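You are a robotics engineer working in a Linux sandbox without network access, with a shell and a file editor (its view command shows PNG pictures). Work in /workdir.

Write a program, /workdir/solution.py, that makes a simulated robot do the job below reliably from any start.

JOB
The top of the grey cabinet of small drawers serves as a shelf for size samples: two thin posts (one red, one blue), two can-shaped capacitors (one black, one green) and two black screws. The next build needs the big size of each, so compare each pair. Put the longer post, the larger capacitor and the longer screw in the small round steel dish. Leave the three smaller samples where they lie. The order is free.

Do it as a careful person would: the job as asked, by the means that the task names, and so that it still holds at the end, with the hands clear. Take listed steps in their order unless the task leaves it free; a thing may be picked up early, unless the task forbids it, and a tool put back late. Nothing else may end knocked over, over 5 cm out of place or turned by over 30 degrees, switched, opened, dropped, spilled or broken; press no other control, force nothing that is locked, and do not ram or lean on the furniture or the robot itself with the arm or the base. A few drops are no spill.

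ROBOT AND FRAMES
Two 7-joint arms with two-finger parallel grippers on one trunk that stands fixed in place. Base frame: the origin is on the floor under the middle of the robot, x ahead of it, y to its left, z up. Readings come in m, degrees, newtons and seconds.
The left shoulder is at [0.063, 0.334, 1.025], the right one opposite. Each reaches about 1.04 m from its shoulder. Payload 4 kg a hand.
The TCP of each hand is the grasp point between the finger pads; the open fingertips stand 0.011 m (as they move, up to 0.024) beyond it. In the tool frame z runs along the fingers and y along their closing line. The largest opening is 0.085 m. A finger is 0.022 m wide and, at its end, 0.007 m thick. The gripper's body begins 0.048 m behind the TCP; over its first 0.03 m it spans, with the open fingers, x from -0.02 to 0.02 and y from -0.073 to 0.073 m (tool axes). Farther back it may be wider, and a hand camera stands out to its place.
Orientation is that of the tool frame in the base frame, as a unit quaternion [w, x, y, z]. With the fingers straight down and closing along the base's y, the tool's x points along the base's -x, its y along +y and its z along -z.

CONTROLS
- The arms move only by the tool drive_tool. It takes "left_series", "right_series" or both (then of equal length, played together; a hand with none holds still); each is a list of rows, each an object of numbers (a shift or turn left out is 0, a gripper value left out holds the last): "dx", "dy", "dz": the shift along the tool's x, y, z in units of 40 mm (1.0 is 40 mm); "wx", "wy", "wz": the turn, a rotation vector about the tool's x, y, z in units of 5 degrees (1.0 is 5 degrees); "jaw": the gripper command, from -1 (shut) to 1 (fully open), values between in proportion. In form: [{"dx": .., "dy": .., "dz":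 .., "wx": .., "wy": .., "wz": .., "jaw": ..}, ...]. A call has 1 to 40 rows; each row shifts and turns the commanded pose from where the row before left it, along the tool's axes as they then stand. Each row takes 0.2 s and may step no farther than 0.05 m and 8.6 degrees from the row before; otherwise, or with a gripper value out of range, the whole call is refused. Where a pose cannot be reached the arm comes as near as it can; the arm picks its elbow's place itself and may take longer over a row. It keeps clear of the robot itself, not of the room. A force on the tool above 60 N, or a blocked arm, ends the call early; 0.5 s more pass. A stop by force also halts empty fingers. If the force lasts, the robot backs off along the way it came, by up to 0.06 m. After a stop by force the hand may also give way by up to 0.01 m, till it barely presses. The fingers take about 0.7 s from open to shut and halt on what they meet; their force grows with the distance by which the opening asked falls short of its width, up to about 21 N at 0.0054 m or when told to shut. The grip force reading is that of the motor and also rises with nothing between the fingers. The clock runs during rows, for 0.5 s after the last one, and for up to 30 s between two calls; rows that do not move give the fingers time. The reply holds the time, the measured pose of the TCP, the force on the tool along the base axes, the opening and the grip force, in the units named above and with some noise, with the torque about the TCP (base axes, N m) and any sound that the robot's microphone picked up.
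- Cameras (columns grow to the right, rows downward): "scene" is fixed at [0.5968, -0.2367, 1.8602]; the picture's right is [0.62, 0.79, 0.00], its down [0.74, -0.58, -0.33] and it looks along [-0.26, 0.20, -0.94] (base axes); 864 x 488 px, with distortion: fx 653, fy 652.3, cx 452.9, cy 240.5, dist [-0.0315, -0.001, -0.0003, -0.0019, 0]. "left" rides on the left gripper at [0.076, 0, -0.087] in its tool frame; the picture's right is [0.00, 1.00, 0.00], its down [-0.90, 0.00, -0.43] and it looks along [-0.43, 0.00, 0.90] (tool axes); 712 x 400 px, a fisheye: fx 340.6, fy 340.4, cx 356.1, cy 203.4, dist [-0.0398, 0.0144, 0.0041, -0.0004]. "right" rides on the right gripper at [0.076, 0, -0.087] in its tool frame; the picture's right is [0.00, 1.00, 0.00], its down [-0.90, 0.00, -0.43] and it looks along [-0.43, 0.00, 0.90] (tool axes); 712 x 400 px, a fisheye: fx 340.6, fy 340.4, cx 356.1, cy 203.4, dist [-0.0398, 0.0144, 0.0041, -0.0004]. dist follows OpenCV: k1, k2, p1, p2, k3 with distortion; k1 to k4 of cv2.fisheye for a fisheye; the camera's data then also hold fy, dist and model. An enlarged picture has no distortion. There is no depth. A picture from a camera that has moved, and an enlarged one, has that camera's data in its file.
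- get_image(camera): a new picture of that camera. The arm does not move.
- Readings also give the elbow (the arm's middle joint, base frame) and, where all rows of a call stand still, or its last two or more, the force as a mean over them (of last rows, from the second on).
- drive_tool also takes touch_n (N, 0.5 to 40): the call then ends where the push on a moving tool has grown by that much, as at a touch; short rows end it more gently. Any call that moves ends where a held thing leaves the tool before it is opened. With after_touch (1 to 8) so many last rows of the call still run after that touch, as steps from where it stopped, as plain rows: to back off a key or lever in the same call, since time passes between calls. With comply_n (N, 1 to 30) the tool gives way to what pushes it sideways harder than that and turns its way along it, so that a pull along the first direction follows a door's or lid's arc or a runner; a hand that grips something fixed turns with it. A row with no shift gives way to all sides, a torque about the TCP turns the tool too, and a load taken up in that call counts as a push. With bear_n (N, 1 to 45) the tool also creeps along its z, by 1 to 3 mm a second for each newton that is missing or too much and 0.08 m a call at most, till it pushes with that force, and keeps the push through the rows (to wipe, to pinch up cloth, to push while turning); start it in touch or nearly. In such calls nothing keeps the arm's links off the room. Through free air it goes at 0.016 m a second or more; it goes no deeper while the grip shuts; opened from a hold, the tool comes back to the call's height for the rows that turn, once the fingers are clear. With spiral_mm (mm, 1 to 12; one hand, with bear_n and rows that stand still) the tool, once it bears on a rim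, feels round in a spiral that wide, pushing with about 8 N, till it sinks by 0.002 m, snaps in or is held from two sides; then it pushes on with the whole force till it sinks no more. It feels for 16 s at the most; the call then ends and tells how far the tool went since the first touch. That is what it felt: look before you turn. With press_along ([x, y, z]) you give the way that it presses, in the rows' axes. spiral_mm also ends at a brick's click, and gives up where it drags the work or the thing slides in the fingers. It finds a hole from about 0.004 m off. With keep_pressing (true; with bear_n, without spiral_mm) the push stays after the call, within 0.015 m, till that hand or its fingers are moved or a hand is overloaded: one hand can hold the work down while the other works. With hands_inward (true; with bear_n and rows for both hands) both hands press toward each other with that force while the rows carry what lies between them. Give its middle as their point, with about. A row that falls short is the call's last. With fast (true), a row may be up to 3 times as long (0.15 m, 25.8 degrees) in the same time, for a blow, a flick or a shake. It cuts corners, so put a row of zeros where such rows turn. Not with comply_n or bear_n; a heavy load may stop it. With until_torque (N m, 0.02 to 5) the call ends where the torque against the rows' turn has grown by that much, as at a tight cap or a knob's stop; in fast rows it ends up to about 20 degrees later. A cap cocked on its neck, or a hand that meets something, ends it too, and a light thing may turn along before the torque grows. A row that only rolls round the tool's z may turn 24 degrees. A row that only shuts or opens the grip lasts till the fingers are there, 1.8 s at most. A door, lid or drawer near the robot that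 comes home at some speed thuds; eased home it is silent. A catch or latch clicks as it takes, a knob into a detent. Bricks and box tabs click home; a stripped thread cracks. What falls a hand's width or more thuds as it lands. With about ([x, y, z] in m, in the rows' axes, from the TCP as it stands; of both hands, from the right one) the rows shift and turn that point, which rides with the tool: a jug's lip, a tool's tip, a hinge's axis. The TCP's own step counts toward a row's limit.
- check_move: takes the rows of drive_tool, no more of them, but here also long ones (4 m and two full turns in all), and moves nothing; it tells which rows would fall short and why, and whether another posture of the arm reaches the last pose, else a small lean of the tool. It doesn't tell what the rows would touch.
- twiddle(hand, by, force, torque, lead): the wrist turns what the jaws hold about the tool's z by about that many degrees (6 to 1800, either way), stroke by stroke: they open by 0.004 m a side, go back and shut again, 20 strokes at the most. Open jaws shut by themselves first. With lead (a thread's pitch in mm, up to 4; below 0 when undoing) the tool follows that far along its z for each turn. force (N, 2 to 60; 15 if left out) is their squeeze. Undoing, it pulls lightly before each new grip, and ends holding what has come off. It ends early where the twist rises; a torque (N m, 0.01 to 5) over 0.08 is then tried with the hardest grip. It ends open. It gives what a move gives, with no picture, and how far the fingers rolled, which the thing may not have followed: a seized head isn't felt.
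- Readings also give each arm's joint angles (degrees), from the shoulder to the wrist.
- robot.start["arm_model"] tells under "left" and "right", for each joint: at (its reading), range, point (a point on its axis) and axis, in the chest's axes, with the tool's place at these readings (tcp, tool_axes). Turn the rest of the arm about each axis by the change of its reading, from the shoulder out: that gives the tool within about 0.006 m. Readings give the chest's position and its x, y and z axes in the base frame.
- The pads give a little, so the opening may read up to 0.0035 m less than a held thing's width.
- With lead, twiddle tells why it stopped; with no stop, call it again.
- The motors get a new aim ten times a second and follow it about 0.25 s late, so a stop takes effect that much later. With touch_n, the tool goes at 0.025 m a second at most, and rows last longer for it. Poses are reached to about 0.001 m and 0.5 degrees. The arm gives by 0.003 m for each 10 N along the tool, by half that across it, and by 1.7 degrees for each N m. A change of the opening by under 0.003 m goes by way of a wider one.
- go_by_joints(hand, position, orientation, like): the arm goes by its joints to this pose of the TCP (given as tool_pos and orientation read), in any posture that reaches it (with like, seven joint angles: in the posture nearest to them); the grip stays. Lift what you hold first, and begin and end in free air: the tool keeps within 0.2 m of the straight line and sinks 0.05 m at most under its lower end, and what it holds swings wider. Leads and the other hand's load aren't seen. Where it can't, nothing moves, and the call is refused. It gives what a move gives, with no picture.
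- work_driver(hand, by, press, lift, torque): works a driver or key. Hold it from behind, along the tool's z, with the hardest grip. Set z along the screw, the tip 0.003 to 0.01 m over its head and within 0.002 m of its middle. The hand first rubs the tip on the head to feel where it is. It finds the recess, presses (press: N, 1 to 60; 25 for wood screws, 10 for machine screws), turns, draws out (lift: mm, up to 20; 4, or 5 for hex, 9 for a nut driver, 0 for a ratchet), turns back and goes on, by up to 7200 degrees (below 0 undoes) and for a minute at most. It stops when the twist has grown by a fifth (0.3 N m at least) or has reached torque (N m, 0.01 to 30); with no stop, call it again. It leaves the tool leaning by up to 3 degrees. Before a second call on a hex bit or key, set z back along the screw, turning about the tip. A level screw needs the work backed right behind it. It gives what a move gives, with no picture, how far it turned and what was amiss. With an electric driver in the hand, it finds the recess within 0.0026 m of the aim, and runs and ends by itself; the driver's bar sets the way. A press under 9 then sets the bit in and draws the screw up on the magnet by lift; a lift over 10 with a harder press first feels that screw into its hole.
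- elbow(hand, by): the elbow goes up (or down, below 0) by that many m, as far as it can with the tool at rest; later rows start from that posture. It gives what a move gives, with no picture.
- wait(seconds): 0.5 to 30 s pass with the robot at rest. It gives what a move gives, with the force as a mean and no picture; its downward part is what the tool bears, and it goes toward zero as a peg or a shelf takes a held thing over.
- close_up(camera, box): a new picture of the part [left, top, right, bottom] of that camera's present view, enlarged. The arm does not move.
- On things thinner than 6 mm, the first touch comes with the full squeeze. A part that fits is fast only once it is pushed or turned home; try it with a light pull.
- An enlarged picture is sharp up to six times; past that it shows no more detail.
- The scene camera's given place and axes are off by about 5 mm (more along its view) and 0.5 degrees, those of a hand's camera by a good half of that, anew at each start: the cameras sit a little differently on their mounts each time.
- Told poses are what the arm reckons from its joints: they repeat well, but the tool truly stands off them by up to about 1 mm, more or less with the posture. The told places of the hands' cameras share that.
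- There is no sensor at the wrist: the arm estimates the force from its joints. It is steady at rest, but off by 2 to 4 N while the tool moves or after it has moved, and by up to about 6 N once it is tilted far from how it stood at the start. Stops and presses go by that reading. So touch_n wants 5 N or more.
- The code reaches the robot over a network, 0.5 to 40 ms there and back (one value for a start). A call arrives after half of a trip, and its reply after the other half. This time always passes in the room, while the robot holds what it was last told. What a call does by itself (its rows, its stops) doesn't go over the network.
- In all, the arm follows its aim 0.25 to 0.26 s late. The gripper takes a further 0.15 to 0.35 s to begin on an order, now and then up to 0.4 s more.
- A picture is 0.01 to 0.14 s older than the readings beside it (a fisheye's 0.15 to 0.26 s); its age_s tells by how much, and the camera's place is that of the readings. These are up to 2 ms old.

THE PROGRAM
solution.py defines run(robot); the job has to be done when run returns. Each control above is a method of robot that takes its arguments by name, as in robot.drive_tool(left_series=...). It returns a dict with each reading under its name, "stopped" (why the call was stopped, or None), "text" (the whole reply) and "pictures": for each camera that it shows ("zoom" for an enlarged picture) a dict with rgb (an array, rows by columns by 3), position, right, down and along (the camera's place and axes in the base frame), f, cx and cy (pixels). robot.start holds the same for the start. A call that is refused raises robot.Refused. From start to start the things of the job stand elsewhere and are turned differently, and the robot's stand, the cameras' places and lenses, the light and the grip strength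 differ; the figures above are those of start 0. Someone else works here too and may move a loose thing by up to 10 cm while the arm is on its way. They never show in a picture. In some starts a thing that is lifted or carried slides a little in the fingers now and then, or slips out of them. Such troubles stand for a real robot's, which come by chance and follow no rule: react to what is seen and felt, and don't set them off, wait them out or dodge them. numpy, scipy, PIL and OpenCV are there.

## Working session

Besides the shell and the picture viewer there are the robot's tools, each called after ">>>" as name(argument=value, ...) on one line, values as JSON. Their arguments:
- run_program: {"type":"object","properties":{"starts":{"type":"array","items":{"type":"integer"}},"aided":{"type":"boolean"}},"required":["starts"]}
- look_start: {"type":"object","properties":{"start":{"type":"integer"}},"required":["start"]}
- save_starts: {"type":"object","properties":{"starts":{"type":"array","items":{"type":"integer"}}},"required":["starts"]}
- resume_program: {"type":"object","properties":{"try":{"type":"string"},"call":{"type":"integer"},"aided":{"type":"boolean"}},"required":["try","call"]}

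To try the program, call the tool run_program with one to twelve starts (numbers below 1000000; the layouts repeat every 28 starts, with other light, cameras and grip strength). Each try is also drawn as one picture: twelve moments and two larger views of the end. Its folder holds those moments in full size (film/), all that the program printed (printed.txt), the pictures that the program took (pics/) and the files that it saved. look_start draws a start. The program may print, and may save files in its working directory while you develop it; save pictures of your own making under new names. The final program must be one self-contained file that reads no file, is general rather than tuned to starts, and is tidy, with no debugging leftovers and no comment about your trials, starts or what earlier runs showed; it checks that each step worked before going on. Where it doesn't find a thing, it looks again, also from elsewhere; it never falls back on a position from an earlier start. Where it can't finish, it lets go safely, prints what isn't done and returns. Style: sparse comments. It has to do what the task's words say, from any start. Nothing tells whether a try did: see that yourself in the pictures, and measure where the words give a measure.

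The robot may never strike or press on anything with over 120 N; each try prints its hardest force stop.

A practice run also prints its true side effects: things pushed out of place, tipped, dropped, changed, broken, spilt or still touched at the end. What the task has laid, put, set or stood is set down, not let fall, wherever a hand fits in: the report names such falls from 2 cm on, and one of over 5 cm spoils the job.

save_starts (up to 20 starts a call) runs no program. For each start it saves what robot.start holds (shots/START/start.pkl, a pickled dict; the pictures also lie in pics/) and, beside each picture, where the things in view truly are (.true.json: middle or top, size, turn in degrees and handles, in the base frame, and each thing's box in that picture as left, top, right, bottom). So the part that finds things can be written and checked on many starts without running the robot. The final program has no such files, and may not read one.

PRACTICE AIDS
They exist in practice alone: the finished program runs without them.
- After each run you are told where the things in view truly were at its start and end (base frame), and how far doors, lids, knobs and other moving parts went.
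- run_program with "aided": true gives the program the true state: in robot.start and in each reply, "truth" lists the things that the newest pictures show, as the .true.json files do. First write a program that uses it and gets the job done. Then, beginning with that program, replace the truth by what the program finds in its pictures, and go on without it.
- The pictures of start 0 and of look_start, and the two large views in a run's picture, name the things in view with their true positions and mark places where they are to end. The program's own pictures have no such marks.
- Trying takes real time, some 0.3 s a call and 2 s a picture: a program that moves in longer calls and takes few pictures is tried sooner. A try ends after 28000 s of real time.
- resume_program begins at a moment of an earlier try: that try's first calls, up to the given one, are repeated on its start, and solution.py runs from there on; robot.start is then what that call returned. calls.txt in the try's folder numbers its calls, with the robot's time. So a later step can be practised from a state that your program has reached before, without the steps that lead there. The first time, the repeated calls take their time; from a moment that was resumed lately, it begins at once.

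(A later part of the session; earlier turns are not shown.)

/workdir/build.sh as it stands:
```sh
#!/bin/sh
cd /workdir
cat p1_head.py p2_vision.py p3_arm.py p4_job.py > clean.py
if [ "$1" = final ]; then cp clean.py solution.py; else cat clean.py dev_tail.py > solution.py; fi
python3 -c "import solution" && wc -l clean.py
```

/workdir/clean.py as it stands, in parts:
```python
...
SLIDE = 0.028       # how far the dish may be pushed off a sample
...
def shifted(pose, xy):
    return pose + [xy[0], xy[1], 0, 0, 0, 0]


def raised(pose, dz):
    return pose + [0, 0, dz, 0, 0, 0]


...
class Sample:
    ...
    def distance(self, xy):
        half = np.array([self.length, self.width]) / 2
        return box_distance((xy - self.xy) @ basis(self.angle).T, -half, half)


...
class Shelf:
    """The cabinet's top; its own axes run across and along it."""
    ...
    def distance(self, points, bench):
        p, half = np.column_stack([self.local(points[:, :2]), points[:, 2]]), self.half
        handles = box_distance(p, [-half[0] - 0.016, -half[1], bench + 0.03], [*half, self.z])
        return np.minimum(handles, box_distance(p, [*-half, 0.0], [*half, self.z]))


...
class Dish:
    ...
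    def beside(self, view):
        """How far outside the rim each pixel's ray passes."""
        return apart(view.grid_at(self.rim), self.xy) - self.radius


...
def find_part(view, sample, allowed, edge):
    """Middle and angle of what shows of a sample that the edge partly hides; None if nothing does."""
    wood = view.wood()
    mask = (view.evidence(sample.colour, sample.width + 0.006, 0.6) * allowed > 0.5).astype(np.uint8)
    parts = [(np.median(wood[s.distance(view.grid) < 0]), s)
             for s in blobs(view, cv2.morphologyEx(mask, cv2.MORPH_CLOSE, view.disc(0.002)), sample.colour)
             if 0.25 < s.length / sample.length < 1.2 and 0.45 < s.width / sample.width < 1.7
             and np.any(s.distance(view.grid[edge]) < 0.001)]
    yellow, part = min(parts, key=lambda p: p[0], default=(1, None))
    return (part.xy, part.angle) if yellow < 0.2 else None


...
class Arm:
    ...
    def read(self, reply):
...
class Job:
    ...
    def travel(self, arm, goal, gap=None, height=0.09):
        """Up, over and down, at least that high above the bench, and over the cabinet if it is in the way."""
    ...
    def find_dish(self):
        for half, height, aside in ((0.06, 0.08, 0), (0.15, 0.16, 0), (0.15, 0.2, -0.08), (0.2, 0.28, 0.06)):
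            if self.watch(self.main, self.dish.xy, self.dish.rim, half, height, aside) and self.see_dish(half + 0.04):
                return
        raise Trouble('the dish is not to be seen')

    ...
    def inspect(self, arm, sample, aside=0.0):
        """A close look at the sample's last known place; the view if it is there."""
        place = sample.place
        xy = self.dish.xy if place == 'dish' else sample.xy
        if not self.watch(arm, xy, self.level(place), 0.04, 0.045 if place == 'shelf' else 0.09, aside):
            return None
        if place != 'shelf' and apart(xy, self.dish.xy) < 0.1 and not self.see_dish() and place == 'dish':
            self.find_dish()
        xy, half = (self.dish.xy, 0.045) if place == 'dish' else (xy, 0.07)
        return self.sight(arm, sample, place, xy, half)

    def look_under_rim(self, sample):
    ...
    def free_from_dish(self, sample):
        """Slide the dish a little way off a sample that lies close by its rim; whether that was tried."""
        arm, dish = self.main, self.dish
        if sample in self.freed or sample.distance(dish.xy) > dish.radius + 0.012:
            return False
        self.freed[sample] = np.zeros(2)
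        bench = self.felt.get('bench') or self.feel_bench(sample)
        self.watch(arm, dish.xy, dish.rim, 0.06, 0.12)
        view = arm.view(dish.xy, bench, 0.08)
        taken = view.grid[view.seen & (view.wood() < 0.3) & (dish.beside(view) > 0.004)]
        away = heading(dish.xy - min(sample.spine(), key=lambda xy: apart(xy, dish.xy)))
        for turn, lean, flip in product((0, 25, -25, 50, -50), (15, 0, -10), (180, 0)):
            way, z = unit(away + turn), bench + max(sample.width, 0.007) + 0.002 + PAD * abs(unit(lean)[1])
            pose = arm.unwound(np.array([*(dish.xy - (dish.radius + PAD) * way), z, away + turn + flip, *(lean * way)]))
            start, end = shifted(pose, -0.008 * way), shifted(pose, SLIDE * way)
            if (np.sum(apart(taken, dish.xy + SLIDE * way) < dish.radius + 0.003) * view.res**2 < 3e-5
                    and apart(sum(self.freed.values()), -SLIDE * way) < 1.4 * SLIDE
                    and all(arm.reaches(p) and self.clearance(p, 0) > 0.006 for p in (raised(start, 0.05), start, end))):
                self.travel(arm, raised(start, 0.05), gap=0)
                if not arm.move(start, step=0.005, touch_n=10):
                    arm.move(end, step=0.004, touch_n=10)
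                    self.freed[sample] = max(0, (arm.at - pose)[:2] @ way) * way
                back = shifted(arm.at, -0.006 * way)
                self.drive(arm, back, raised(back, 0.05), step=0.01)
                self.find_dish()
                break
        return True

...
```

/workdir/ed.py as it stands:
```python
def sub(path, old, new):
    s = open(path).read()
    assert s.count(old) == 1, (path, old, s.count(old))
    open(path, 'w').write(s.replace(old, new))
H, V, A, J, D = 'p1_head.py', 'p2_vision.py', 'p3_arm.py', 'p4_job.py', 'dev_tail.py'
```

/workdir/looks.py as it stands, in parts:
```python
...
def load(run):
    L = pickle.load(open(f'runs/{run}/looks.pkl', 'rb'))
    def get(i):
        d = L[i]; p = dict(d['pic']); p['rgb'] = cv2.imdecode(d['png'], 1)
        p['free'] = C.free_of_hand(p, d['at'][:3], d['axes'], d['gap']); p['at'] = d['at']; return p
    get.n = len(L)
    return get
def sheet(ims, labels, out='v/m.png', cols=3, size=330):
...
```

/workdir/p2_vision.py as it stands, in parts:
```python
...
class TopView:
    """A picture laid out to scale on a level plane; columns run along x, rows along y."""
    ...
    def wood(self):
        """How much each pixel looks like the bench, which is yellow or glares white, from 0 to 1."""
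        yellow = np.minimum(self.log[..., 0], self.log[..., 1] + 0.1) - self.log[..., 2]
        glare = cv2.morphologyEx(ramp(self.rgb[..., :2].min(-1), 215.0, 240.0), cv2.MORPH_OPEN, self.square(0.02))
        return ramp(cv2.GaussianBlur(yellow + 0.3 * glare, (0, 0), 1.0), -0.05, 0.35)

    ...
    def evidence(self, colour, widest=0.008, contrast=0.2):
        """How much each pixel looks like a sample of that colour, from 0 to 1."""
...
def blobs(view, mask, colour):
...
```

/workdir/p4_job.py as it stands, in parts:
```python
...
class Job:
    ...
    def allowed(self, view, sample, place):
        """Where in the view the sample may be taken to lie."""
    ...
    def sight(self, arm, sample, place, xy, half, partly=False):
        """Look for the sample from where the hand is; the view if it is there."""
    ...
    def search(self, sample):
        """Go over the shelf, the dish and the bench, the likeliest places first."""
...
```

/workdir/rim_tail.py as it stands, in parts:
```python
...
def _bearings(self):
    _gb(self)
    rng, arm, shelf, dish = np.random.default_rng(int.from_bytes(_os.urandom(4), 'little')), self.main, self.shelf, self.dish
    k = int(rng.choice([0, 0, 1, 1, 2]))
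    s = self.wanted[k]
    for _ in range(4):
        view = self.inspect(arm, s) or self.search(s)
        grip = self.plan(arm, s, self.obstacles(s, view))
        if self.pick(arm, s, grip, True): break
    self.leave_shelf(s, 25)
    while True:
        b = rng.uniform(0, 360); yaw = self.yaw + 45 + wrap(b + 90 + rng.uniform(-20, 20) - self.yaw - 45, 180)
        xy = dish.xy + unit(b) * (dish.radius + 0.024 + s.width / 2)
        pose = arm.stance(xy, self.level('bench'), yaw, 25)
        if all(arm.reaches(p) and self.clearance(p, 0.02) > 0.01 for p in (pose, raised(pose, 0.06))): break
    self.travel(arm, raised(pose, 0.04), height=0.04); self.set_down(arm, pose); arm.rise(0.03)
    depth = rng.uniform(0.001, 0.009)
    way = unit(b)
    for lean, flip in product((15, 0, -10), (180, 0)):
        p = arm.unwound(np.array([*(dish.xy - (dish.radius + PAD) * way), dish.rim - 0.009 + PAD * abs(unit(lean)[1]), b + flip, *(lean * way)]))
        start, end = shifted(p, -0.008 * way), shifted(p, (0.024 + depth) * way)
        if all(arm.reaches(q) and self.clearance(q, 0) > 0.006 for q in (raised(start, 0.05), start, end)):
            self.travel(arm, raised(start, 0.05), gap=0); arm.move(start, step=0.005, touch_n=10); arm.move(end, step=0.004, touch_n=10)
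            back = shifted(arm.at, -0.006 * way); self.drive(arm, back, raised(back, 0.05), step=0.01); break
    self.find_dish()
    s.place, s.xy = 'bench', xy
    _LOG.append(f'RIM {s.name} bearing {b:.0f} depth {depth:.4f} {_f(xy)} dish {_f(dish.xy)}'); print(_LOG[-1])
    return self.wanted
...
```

>>> run_program(starts=[0,9,62,12], aided=true)

```text
start 0: the program ran to its end; ended at 566 s after 325 calls; force stops 0; side effects: none; picture: runs/028_start0/film.png
truly, at the start (base frame, m): long standoff middle [0.491, -0.078, 1.053], turned -90.0 degrees; steel parts dish middle [0.532, 0.2, 0.759], turned 26.0 degrees; large capacitor middle [0.492, -0.171, 1.056], turned -90.0 degrees; long screw middle [0.491, -0.274, 1.053], turned -90.0 degrees; ferrite ring middle [0.46, -0.234, 0.983], turned -84.0 degrees; small capacitor middle [0.551, -0.227, 1.054], turned -90.0 degrees; short standoff middle [0.551, -0.13, 1.053], turned -90.0 degrees; SPACERS drawer middle [0.514, -0.152, 0.999], slid to 0.0 (shut 0.0, open 0.125); FERRITES drawer middle [0.514, -0.249, 0.999], slid to 0.0 (shut 0.0, open 0.125); SKIDS drawer middle [0.514, -0.055, 0.999], slid to 0.0 (shut 0.0, open 0.125); short screw middle [0.551, -0.323, 1.053], turned -90.0 degrees; plug cover middle [0.46, -0.34, 0.985], turned -100.0 degrees; PLUG CAPS drawer middle [0.514, -0.346, 0.999], slid to 0.0 (shut 0.0, open 0.125); CAPS 1000 drawer middle [0.514, -0.152, 0.926], slid to 0.0 (shut 0.0, open 0.125); WASHERS drawer middle [0.514, -0.249, 0.926], slid to 0.0 (shut 0.0, open 0.125); CAPS 470 drawer middle [0.514, -0.055, 0.926], slid to 0.0 (shut 0.0, open 0.125)
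truly, at the end (base frame, m): long standoff middle [0.465, 0.184, 0.753], turned -71.0 degrees; steel parts dish middle [0.499, 0.193, 0.759], turned 24.0 degrees; large capacitor middle [0.5, 0.191, 0.76], turned -89.0 degrees; long screw middle [0.512, 0.193, 0.757], turned -90.0 degrees; plug cover middle [0.46, -0.34, 0.985], turned -100.0 degrees; PLUG CAPS drawer middle [0.514, -0.346, 0.999], slid to 0.0 (shut 0.0, open 0.125); short screw middle [0.551, -0.323, 1.053], turned -90.0 degrees; GROMMETS drawer middle [0.514, -0.346, 0.926], slid to 0.0 (shut 0.0, open 0.125); ferrite ring middle [0.46, -0.234, 0.983], turned -84.0 degrees; FERRITES drawer middle [0.514, -0.249, 0.999], slid to 0.0 (shut 0.0, open 0.125); small capacitor middle [0.551, -0.227, 1.054], turned -90.0 degrees; WASHERS drawer middle [0.514, -0.249, 0.926], slid to 0.0 (shut 0.0, open 0.125); POSTS 35 drawer middle [0.514, -0.346, 0.853], slid to 0.0 (shut 0.0, open 0.125); SPACERS drawer middle [0.514, -0.152, 0.999], slid to 0.0 (shut 0.0, open 0.125); short standoff middle [0.551, -0.13, 1.053], turned -90.0 degrees; small parts cabinet middle [0.52, -0.2, 0.9], turned -90.0 degrees
truly, parts that move: SPACERS drawer slides from 0 (shut) to 125 (open) mm: 0 at the start, 0 to 0 on the way, 0 at the end; FERRITES drawer slides from 0 (shut) to 125 (open) mm: 0 at the start, 0 to 0 on the way, 0 at the end; SKIDS drawer slides from 0 (shut) to 125 (open) mm: 0 at the start, 0 to 0 on the way, 0 at the end; PLUG CAPS drawer slides from 0 (shut) to 125 (open) mm: 0 at the start, 0 to 0 on the way, 0 at the end; CAPS 1000 drawer slides from 0 (shut) to 125 (open) mm: 0 at the start, 0 to 0 on the way, 0 at the end; WASHERS drawer slides from 0 (shut) to 125 (open) mm: 0 at the start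, 0 to 0 on the way, 0 at the end; CAPS 470 drawer slides from 0 (shut) to 125 (open) mm: 0 at the start, 0 to 0 on the way, 0 at the end; GROMMETS drawer slides from 0 (shut) to 125 (open) mm: 0 at the start, 0 to 0 on the way, 0 at the end
post: blue 37 x 6 mm against red 21 x 5 mm
screw: black 32 x 3 mm against black 11 x 3 mm
capacitor: green 22 x 11 mm against black 14 x 7 mm
RIM post bearing 192 depth 0.0064 [0.4663, 0.1835] dish [0.4989, 0.191]
the post is not to be seen
the post is not to be seen
the post is not to be seen
not done: no bigger post seen in the dish

start 9: the program ran to its end; ended at 193 s after 116 calls; force stops 0; side effects: none; picture: runs/028_start9/film.png
truly, at the start (base frame, m): long standoff middle [0.541, -0.028, 1.053], turned -90.0 degrees; steel parts dish middle [0.532, 0.138, 0.759], turned -110.0 degrees; large capacitor middle [0.542, -0.121, 1.056], turned -90.0 degrees; long screw middle [0.541, -0.224, 1.053], turned -90.0 degrees; landing skid middle [0.536, 0.013, 0.984], turned -86.0 degrees; SKIDS drawer middle [0.564, -0.005, 0.999], slid to 0.0 (shut 0.0, open 0.125); ferrite ring middle [0.51, -0.184, 0.983], turned -84.0 degrees; short standoff middle [0.601, -0.08, 1.053], turned -90.0 degrees; small capacitor middle [0.601, -0.177, 1.054], turned -90.0 degrees; plug cover middle [0.51, -0.29, 0.985], turned -100.0 degrees; SPACERS drawer middle [0.564, -0.102, 0.999], slid to 0.0 (shut 0.0, open 0.125); FERRITES drawer middle [0.564, -0.199, 0.999], slid to 0.0 (shut 0.0, open 0.125); CAPS 470 drawer middle [0.564, -0.005, 0.926], slid to 0.0 (shut 0.0, open 0.125); PLUG CAPS drawer middle [0.564, -0.296, 0.999], slid to 0.0 (shut 0.0, open 0.125); CAPS 1000 drawer middle [0.564, -0.102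, 0.926], slid to 0.0 (shut 0.0, open 0.125); WASHERS drawer middle [0.564, -0.199, 0.926], slid to 0.0 (shut 0.0, open 0.125)
truly, at the end (base frame, m): long standoff middle [0.522, 0.137, 0.757], turned -91.0 degrees; steel parts dish middle [0.533, 0.138, 0.759], turned -110.0 degrees; large capacitor middle [0.533, 0.137, 0.76], turned -91.0 degrees; long screw middle [0.546, 0.137, 0.757], turned -90.0 degrees; plug cover middle [0.51, -0.29, 0.985], turned -100.0 degrees; PLUG CAPS drawer middle [0.564, -0.296, 0.999], slid to 0.0 (shut 0.0, open 0.125); GROMMETS drawer middle [0.564, -0.296, 0.926], slid to 0.0 (shut 0.0, open 0.125); ferrite ring middle [0.51, -0.184, 0.983], turned -84.0 degrees; FERRITES drawer middle [0.564, -0.199, 0.999], slid to 0.0 (shut 0.0, open 0.125); small capacitor middle [0.601, -0.177, 1.054], turned -90.0 degrees; POSTS 35 drawer middle [0.564, -0.296, 0.853], slid to 0.0 (shut 0.0, open 0.125); WASHERS drawer middle [0.564, -0.199, 0.926], slid to 0.0 (shut 0.0, open 0.125)
truly, parts that move: SKIDS drawer slides from 0 (shut) to 125 (open) mm: 0 at the start, 0 to 0 on the way, 0 at the end; SPACERS drawer slides from 0 (shut) to 125 (open) mm: 0 at the start, 0 to 0 on the way, 0 at the end; FERRITES drawer slides from 0 (shut) to 125 (open) mm: 0 at the start, 0 to 0 on the way, 0 at the end; CAPS 470 drawer slides from 0 (shut) to 125 (open) mm: 0 at the start, 0 to 0 on the way, 0 at the end; PLUG CAPS drawer slides from 0 (shut) to 125 (open) mm: 0 at the start, 0 to 0 on the way, 0 at the end; CAPS 1000 drawer slides from 0 (shut) to 125 (open) mm: 0 at the start, 0 to 0 on the way, 0 at the end; WASHERS drawer slides from 0 (shut) to 125 (open) mm: 0 at the start, 0 to 0 on the way, 0 at the end; GROMMETS drawer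 slides from 0 (shut) to 125 (open) mm: 0 at the start, 0 to 0 on the way, 0 at the end
post: blue 38 x 6 mm against red 21 x 4 mm
screw: black 32 x 3 mm against black 11 x 3 mm
capacitor: green 22 x 11 mm against black 14 x 7 mm
RIM screw bearing 9 depth 0.0019 [0.5964, 0.1455] dish [0.5317, 0.1354]
all three are in the dish

start 62: the program ran to its end; ended at 223 s after 131 calls; force stops 0; side effects: none; picture: runs/028_start62/film.png
truly, at the start (base frame, m): long standoff middle [0.491, -0.028, 1.053], turned -90.0 degrees; steel parts dish middle [0.552, 0.172, 0.759], turned -87.0 degrees; large capacitor middle [0.492, -0.121, 1.056], turned -90.0 degrees; long screw middle [0.491, -0.224, 1.053], turned -90.0 degrees; ferrite ring middle [0.46, -0.184, 0.983], turned -84.0 degrees; small capacitor middle [0.551, -0.177, 1.054], turned -90.0 degrees; FERRITES drawer middle [0.514, -0.199, 0.999], slid to 0.0 (shut 0.0, open 0.125); short standoff middle [0.551, -0.08, 1.053], turned -90.0 degrees; plug cover middle [0.46, -0.29, 0.985], turned -100.0 degrees; SKIDS drawer middle [0.514, -0.005, 0.999], slid to 0.0 (shut 0.0, open 0.125); SPACERS drawer middle [0.514, -0.102, 0.999], slid to 0.0 (shut 0.0, open 0.125); PLUG CAPS drawer middle [0.514, -0.296, 0.999], slid to 0.0 (shut 0.0, open 0.125); WASHERS drawer middle [0.514, -0.199, 0.926], slid to 0.0 (shut 0.0, open 0.125); CAPS 470 drawer middle [0.514, -0.005, 0.926], slid to 0.0 (shut 0.0, open 0.125); CAPS 1000 drawer middle [0.514, -0.102, 0.926], slid to 0.0 (shut 0.0, open 0.125); GROMMETS drawer middle [0.514, -0.296, 0.926], slid to 0.0 (shut 0.0, open 0.125)
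truly, at the end (base frame, m): long standoff middle [0.571, 0.165, 0.757], turned -90.0 degrees; steel parts dish middle [0.583, 0.166, 0.759], turned -80.0 degrees; large capacitor middle [0.584, 0.165, 0.76], turned -89.0 degrees; long screw middle [0.596, 0.166, 0.756], turned 88.0 degrees; plug cover middle [0.46, -0.29, 0.985], turned -100.0 degrees; PLUG CAPS drawer middle [0.514, -0.296, 0.999], slid to 0.0 (shut 0.0, open 0.125); short screw middle [0.551, -0.273, 1.053], turned -90.0 degrees; GROMMETS drawer middle [0.514, -0.296, 0.926], slid to 0.0 (shut 0.0, open 0.125); ferrite ring middle [0.46, -0.184, 0.983], turned -84.0 degrees; FERRITES drawer middle [0.514, -0.199, 0.999], slid to 0.0 (shut 0.0, open 0.125); small capacitor middle [0.551, -0.177, 1.054], turned -90.0 degrees; POSTS 35 drawer middle [0.514, -0.296, 0.853], slid to 0.0 (shut 0.0, open 0.125); WASHERS drawer middle [0.514, -0.199, 0.926], slid to 0.0 (shut 0.0, open 0.125)
truly, parts that move: FERRITES drawer slides from 0 (shut) to 125 (open) mm: 0 at the start, 0 to 0 on the way, 0 at the end; SKIDS drawer slides from 0 (shut) to 125 (open) mm: 0 at the start, 0 to 0 on the way, 0 at the end; SPACERS drawer slides from 0 (shut) to 125 (open) mm: 0 at the start, 0 to 0 on the way, 0 at the end; PLUG CAPS drawer slides from 0 (shut) to 125 (open) mm: 0 at the start, 0 to 0 on the way, 0 at the end; WASHERS drawer slides from 0 (shut) to 125 (open) mm: 0 at the start, 0 to 0 on the way, 0 at the end; CAPS 470 drawer slides from 0 (shut) to 125 (open) mm: 0 at the start, 0 to 0 on the way, 0 at the end; CAPS 1000 drawer slides from 0 (shut) to 125 (open) mm: 0 at the start, 0 to 0 on the way, 0 at the end; GROMMETS drawer slides from 0 (shut) to 125 (open) mm: 0 at the start, 0 to 0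 on the way, 0 at the end
post: blue 37 x 6 mm against red 21 x 5 mm
screw: black 32 x 3 mm against black 12 x 3 mm
capacitor: green 22 x 10 mm against black 15 x 7 mm
RIM screw bearing 344 depth 0.0057 [0.6154, 0.1507] dish [0.5829, 0.1631]
all three are in the dish

start 12: the program ran to its end; ended at 213 s after 122 calls; force stops 0; side effects: none; picture: runs/028_start12/film.png
truly, at the start (base frame, m): long standoff middle [0.541, -0.078, 1.053], turned -90.0 degrees; steel parts dish middle [0.476, 0.229, 0.759], turned -117.0 degrees; large capacitor middle [0.542, -0.171, 1.056], turned -90.0 degrees; long screw middle [0.541, -0.274, 1.053], turned -90.0 degrees; ferrite ring middle [0.51, -0.234, 0.983], turned -84.0 degrees; landing skid middle [0.536, -0.037, 0.984], turned -86.0 degrees; SKIDS drawer middle [0.564, -0.054, 0.999], slid to 0.0 (shut 0.0, open 0.125); small capacitor middle [0.601, -0.227, 1.054], turned -90.0 degrees; plug cover middle [0.51, -0.34, 0.985], turned -100.0 degrees; FERRITES drawer middle [0.564, -0.248, 0.999], slid to 0.0 (shut 0.0, open 0.125); SPACERS drawer middle [0.564, -0.151, 0.999], slid to 0.0 (shut 0.0, open 0.125); short standoff middle [0.601, -0.13, 1.053], turned -90.0 degrees; plug cover middle [0.536, -0.338, 0.985], turned -80.0 degrees; short screw middle [0.601, -0.323, 1.053], turned -90.0 degrees; PLUG CAPS drawer middle [0.564, -0.345, 0.999], slid to 0.0 (shut 0.0, open 0.125); CAPS 470 drawer middle [0.564, -0.054, 0.926], slid to 0.0 (shut 0.0, open 0.125)
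truly, at the end (base frame, m): long standoff middle [0.487, 0.212, 0.757], turned -91.0 degrees; steel parts dish middle [0.498, 0.212, 0.759], turned -121.0 degrees; large capacitor middle [0.498, 0.212, 0.76], turned -91.0 degrees; long screw middle [0.511, 0.216, 0.757], turned -90.0 degrees; plug cover middle [0.51, -0.34, 0.985], turned -100.0 degrees; PLUG CAPS drawer middle [0.564, -0.346, 0.999], slid to 0.0 (shut 0.0, open 0.125); short screw middle [0.601, -0.323, 1.053], turned -90.0 degrees; ferrite ring middle [0.51, -0.234, 0.983], turned -84.0 degrees; GROMMETS drawer middle [0.564, -0.346, 0.926], slid to 0.0 (shut 0.0, open 0.125); FERRITES drawer middle [0.564, -0.249, 0.999], slid to 0.0 (shut 0.0, open 0.125); small capacitor middle [0.601, -0.227, 1.054], turned -90.0 degrees; WASHERS drawer middle [0.564, -0.249, 0.926], slid to 0.0 (shut 0.0, open 0.125); POSTS 35 drawer middle [0.564, -0.346, 0.853], slid to 0.0 (shut 0.0, open 0.125); SPACERS drawer middle [0.564, -0.152, 0.999], slid to 0.0 (shut 0.0, open 0.125); short standoff middle [0.601, -0.13, 1.053], turned -90.0 degrees; POSTS 20 drawer middle [0.564, -0.249, 0.853], slid to 0.0 (shut 0.0, open 0.125)
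truly, parts that move: SKIDS drawer slides from 0 (shut) to 125 (open) mm: 0 at the start, 0 to 0 on the way, 0 at the end; FERRITES drawer slides from 0 (shut) to 125 (open) mm: 0 at the start, 0 to 0 on the way, 0 at the end; SPACERS drawer slides from 0 (shut) to 125 (open) mm: 0 at the start, 0 to 0 on the way, 0 at the end; PLUG CAPS drawer slides from 0 (shut) to 125 (open) mm: 0 at the start, 0 to 0 on the way, 0 at the end; CAPS 470 drawer slides from 0 (shut) to 125 (open) mm: 0 at the start, 0 to 0 on the way, 0 at the end; WASHERS drawer slides from 0 (shut) to 125 (open) mm: 0 at the start, 0 to 0 on the way, 0 at the end; CAPS 1000 drawer slides from 0 (shut) to 125 (open) mm: 0 at the start, 0 to 0 on the way, 0 at the end; GROMMETS drawer slides from 0 (shut) to 125 (open) mm: 0 at the start, 0 to 0 on the way, 0 at the end
post: blue 37 x 6 mm against red 21 x 5 mm
screw: black 32 x 3 mm against black 11 x 3 mm
capacitor: green 22 x 11 mm against black 14 x 7 mm
RIM screw bearing 325 depth 0.0012 [0.5298, 0.19] dish [0.4979, 0.211]
all three are in the dish
```

```bash
cd /workdir; for s in 9 62 12; do echo == $s; awk '/^RIM/{f=1} f' runs/028_start$s/log.txt | grep -E '^(plan|pick|free|search)' | head -5 | cut -c1-170; done; awk '/^RIM/{f=1} f' runs/028_start0/log.txt | grep -B40 -m1 '^search' | grep -E 'look|see_dish|sight' | tail -18 | cut -c1-120; cat looks.py
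```

```text
== 9
plan [left <post shelf [0.5402, -0.0292] 90> arr] -> <grip [0.5402, -0.0372, 1.055, -90.0178, 0.0078, 25.0] w0.0059 gap0.0259 room0.0040>
pick <post shelf [0.5402, -0.0303] 90> -> True felt {'shelf': 1.0508}
search [<screw bench [0.6299, 0.2236] 83>] -> view
plan [left <screw bench [0.6299, 0.2238] 83> arr] -> <grip [0.629, 0.2158, 0.7547, -96.7131, 2.9225, 24.8286] w0.0032 gap0.0232 room0.0040>
pick <screw bench [0.6302, 0.2236] 82> -> True felt {'shelf': 1.0508, 'dish': 0.7543, 'bench': 0.7504}
== 62
plan [left <post shelf [0.4899, -0.0304] 90> arr] -> <grip [0.4898, -0.0385, 1.0549, -90.3187, 0.1391, 24.9996] w0.0058 gap0.0258 room0.0040>
pick <post shelf [0.4902, -0.03] 90> -> True felt {'shelf': 1.0508}
search [<screw bench [0.4963, 0.1184] 63>] -> view
plan [left <screw bench [0.4964, 0.118] 63> arr] -> <grip [0.4927, 0.1109, 0.7547, -117.0386, 11.3648, 22.2675] w0.0032 gap0.0232 room0.0040>
pick <screw bench [0.4946, 0.1195] 60> -> True felt {'shelf': 1.0508, 'dish': 0.7555, 'bench': 0.7504}
== 12
plan [left <post shelf [0.5412, -0.0789] -90> arr] -> <grip [0.5412, -0.087, 1.0547, -89.8778, -0.0533, 24.9999] w0.0063 gap0.0263 room0.0040>
pick <post shelf [0.541, -0.0791] -90> -> True felt {'shelf': 1.0505}
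plan [left <screw bench [0.5485, 0.1306] -36> arr] -> <grip [0.5549, 0.1259, 0.7545, -36.436, -20.113, 14.8481] w0.0031 gap0.0231 room0.0040>
pick <screw bench [0.5513, 0.1293] -36> -> True felt {'shelf': 1.0505, 'dish': 0.7545, 'bench': 0.7502}
plan [left <capacitor shelf [0.5421, -0.1729] -89> arr] -> <grip [0.5422, -0.1811, 1.0543, -89.3824, -0.2695, 24.9985] w0.0106 gap0.0306 room0.0040>
  look #44
sight [left <post dish [0.4663, 0.1839] 90> shelf [0.5214, -0.3124] 0.1150] -> None
  look #45
see_dish True [0.4988, 0.191]
  look #46
sight [left <post dish [0.4663, 0.184] 90> bench [0.4988, 0.191] 0.0700] -> None
  look #47
see_dish True [0.4993, 0.1897]
  look #48
sight [left <post dish [0.4668, 0.1827] 90> bench [0.4993, 0.1897] 0.0700] -> None
  look #49
see_dish True [0.4985, 0.1915]
  look #50
sight [left <post dish [0.466, 0.1846] 90> bench [0.4985, 0.1915] 0.0700] -> None
  look #51
see_dish True [0.4983, 0.1901]
  look #52
sight [left <post dish [0.4658, 0.1832] 90> bench [0.4983, 0.1901] 0.0700] -> None
import pickle, sys, cv2, numpy as np
import clean as C
def load(run):
    L = pickle.load(open(f'runs/{run}/looks.pkl', 'rb'))
    def get(i):
        d = L[i]; p = dict(d['pic']); p['rgb'] = cv2.imdecode(d['png'], 1)
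        p['free'] = C.free_of_hand(p, d['at'][:3], d['axes'], d['gap']); p['at'] = d['at']; return p
    get.n = len(L)
    return get
def sheet(ims, labels, out='v/m.png', cols=3, size=330):
    tiles = []
    for im, l in zip(ims, labels):
        if im.ndim == 2: im = np.dstack([np.clip(im * 255, 0, 255).astype(np.uint8)] * 3)
        k = size / max(im.shape[:2]); im = cv2.resize(im, None, fx=k, fy=k, interpolation=cv2.INTER_AREA)
        t = np.zeros((size, size, 3), np.uint8); t[:im.shape[0], :im.shape[1]] = im[:size, :size, ::-1]
        cv2.putText(t, str(l), (4, 14), 0, 0.45, (0, 255, 255), 1); tiles.append(t)
    while len(tiles) % cols: tiles.append(np.zeros_like(tiles[0]))
    cv2.imwrite(out, np.vstack([np.hstack(tiles[i:i + cols]) for i in range(0, len(tiles), cols)]))
if __name__ == '__main__':
    g = load(sys.argv[1]); idx = [int(a) for a in sys.argv[2:]]
    sheet([g(i)['rgb'] for i in idx], idx, cols=min(3, len(idx)), size=420 if len(idx) < 3 else 330)
```

```bash
cd /workdir; python3 - <<'E'
import looks as Lk, clean as C, numpy as np, cv2
g=Lk.load('028_start0'); ims=[];lab=[]
job=C.Job.__new__(C.Job); job.shelf=C.Shelf(np.array([0.52,-0.2]),np.array([0.08,0.2]),0.0,1.05)
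s=C.Sample('blue',0.037,0.006,np.array([0.465,0.184]),-71,'bench','post')
for i,xy in ((46,[0.4988,0.191]),(48,[0.4993,0.1897]),(50,[0.4985,0.1915]),(52,[0.4983,0.1901])):
    p=g(i); job.dish=C.Dish(np.array(xy),0.04,0.768); v=C.TopView(p,job.dish.xy,0.753,0.07,0.0003)
    r=job.dish.beside(v); v.seen&=r>0.001; al=job.allowed(v,s,'bench'); e=v.evidence('blue',0.012,0.6)
    im=v.rgb.copy(); im[(np.abs(r-0.001)<0.0002)]=(255,0,0); ims+=[im]; lab+=[f'{i} {np.round(p["position"],2)}']
    print(i,[(str(b),np.round(b.xy,3)) for b in C.blobs(v,e*al>0.5,'blue')],(e>0.5).sum(),(e*al>0.5).sum())
Lk.sheet(ims,lab,'/tmp/sheet.png',cols=4,size=380)
E
grep survey_dish runs/028_start0/log.txt | cut -c1-200
```

```text
46 [] 0 0
48 [('blue 34 x 3 mm', array([0.463, 0.182]))] 1314 1314
50 [] 0 0
52 [] 44 44
survey_dish True Dish(xy=array([0.53180975, 0.19761024]), radius=np.float64(0.03995076047279147), rim=np.float64(0.7606364967105046)) offsets [-1.28310616e-03  7.58973383e-06 -7.74662331e-04] [0.00140
```

View /tmp/sheet.png

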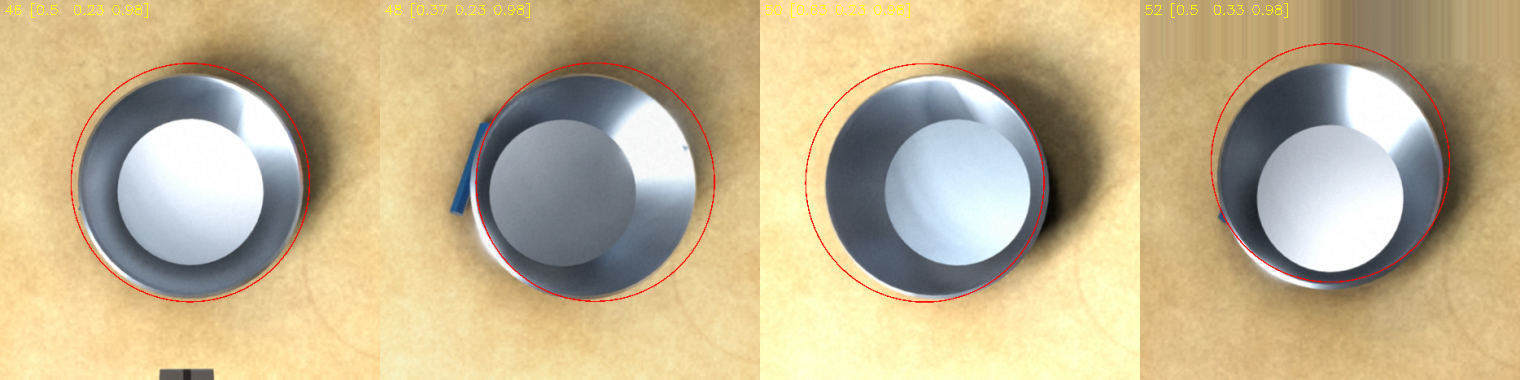

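```bash
cd /workdir; cat > t_rim.py <<'E'
import looks as Lk, clean as C, numpy as np, cv2, re, sys
d=sys.argv[1]; g=Lk.load(d); ims=[];lab=[]
L=open(f'runs/{d}/log.txt').read().split('\n')
job=C.Job.__new__(C.Job); job.felt={}; job.samples=[]
sv=[l for l in L if l.startswith('survey_shelf')][-1]
job.shelf=eval(re.search(r'Shelf\(.*?z=np.float64\([\d.]+\)\)',sv)[0],{'Shelf':C.Shelf,'array':np.array,'np':np})
S=[C.Sample(c,float(a),float(w),np.array(eval(xy)),-90.0) for c,xy,a,w in re.findall(r'([a-z]+)(\[[^\]]*\])([\d.]+)x([\d.]+)',sv)]
S=dict(post=S[1],screw=S[3],capacitor=S[5]); n=0
class A:
    def view(s,xy,z,half): s.v=C.TopView(s.pic,xy,z,half,0.0003); return s.v
for k,l in enumerate(L):
    if l.startswith('survey_dish True'): job.dish=eval(re.search(r'Dish\(.*?rim=np.float64\([\d.]+\)\)',l)[0],{'Dish':C.Dish,'array':np.array,'np':np})
    if l.startswith('pick'): job.felt=eval(l.split('felt ')[1])
    if l.startswith('see_dish True'): job.dish.xy=np.array(eval(l.split('True')[1]))
    m=re.match(r'sight \[\w+ <(\w+) .*> bench (\[.*?\]) 0.0700',l)
    if m and np.allclose(eval(m[2]),job.dish.xy,atol=2e-4) and n<8:
        n+=1; i=int(L[k-1].split('#')[1]); a=A(); a.pic=g(i); s=S[m[1]]; s.name=m[1]
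        r=job.sight(a,s,'bench',job.dish.xy,0.07,partly=True); v=a.v; rr=job.dish.beside(v)
        e=v.evidence(s.colour,s.width+0.006,0.6)*job.allowed(v,s,'bench')
        print(i,m[1],bool(r),np.round(s.xy,3),[(f'{b.length/s.length:.2f} {b.width/s.width:.2f} d{b.distance(v.grid[rr<0.002]).min():.4f} w{np.median(v.wood()[b.distance(v.grid)<0]):.2f}') for b in C.blobs(v,e>0.5,s.colour)])
        im=v.rgb.copy(); im[np.abs(rr-0.001)<0.0002]=(255,0,0); im[e>0.5]//=2; im[e>0.5,1]+=120; ims.append(im); lab.append(i)
if ims: Lk.sheet(ims,lab,'/tmp/sheet.png',cols=4,size=380)
E
python3 t_rim.py 028_start0
```

```text
46 post False [ 0.492 -0.072] []
48 post False [ 0.492 -0.072] ['0.95 0.36 d-0.0011 w0.00']
50 post False [ 0.492 -0.072] []
52 post False [ 0.492 -0.072] []
106 post False [ 0.492 -0.072] []
108 post False [ 0.492 -0.072] ['0.92 0.36 d-0.0011 w0.00']
110 post False [ 0.492 -0.072] []
112 post False [ 0.492 -0.072] []
```

```bash
cd /workdir; python3 - <<'E'
from ed import *
sub(V,'''             if 0.25 < s.length / sample.length < 1.2 and 0.45 < s.width / sample.width < 1.7
''','''             if s.length < 1.2 * sample.length and s.width < 1.7 * sample.width
''')
sub(J,'''            start, end = shifted(pose, -0.008 * way), shifted(pose, SLIDE * way)
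''','''            start, end = shifted(pose, -0.008 * way), shifted(pose, SLIDE * way)
            above = raised(start, 0.05)
''')
sub(J,'''for p in (raised(start, 0.05), start, end))):
                self.travel(arm, raised(start, 0.05), gap=0)''','''for p in (above, start, end))):
                self.travel(arm, above, gap=0)''')
E
./build.sh; awk 'length>120' clean.py; python3 t_rim.py 028_start0 | head -3
python3 - <<'E'
s=open('/workdir/rim_tail.py').read()
s=s.replace("    k = int(rng.choice([0, 0, 1, 1, 2]))\n    s = self.wanted[k]\n","    k = int(rng.choice([0, 0, 1, 1, 1, 2, 2]))\n    s = self.wanted[k]\n")
s=s.replace("    self.find_dish()\n    s.place, s.xy = 'bench', xy\n","    self.find_dish()\n    s.place, s.xy = 'bench', xy\n    self.wanted = [s]\n")
open('/workdir/rim_tail.py','w').write(s)
E
cat clean.py dev_tail.py rim_tail.py > solution.py; python3 -c "import solution"
```

```text
1267 clean.py
46 post False [ 0.492 -0.072] []
48 post True [0.465 0.18 ] ['0.95 0.36 d-0.0011 w0.00']
50 post False [0.465 0.18 ] []
```

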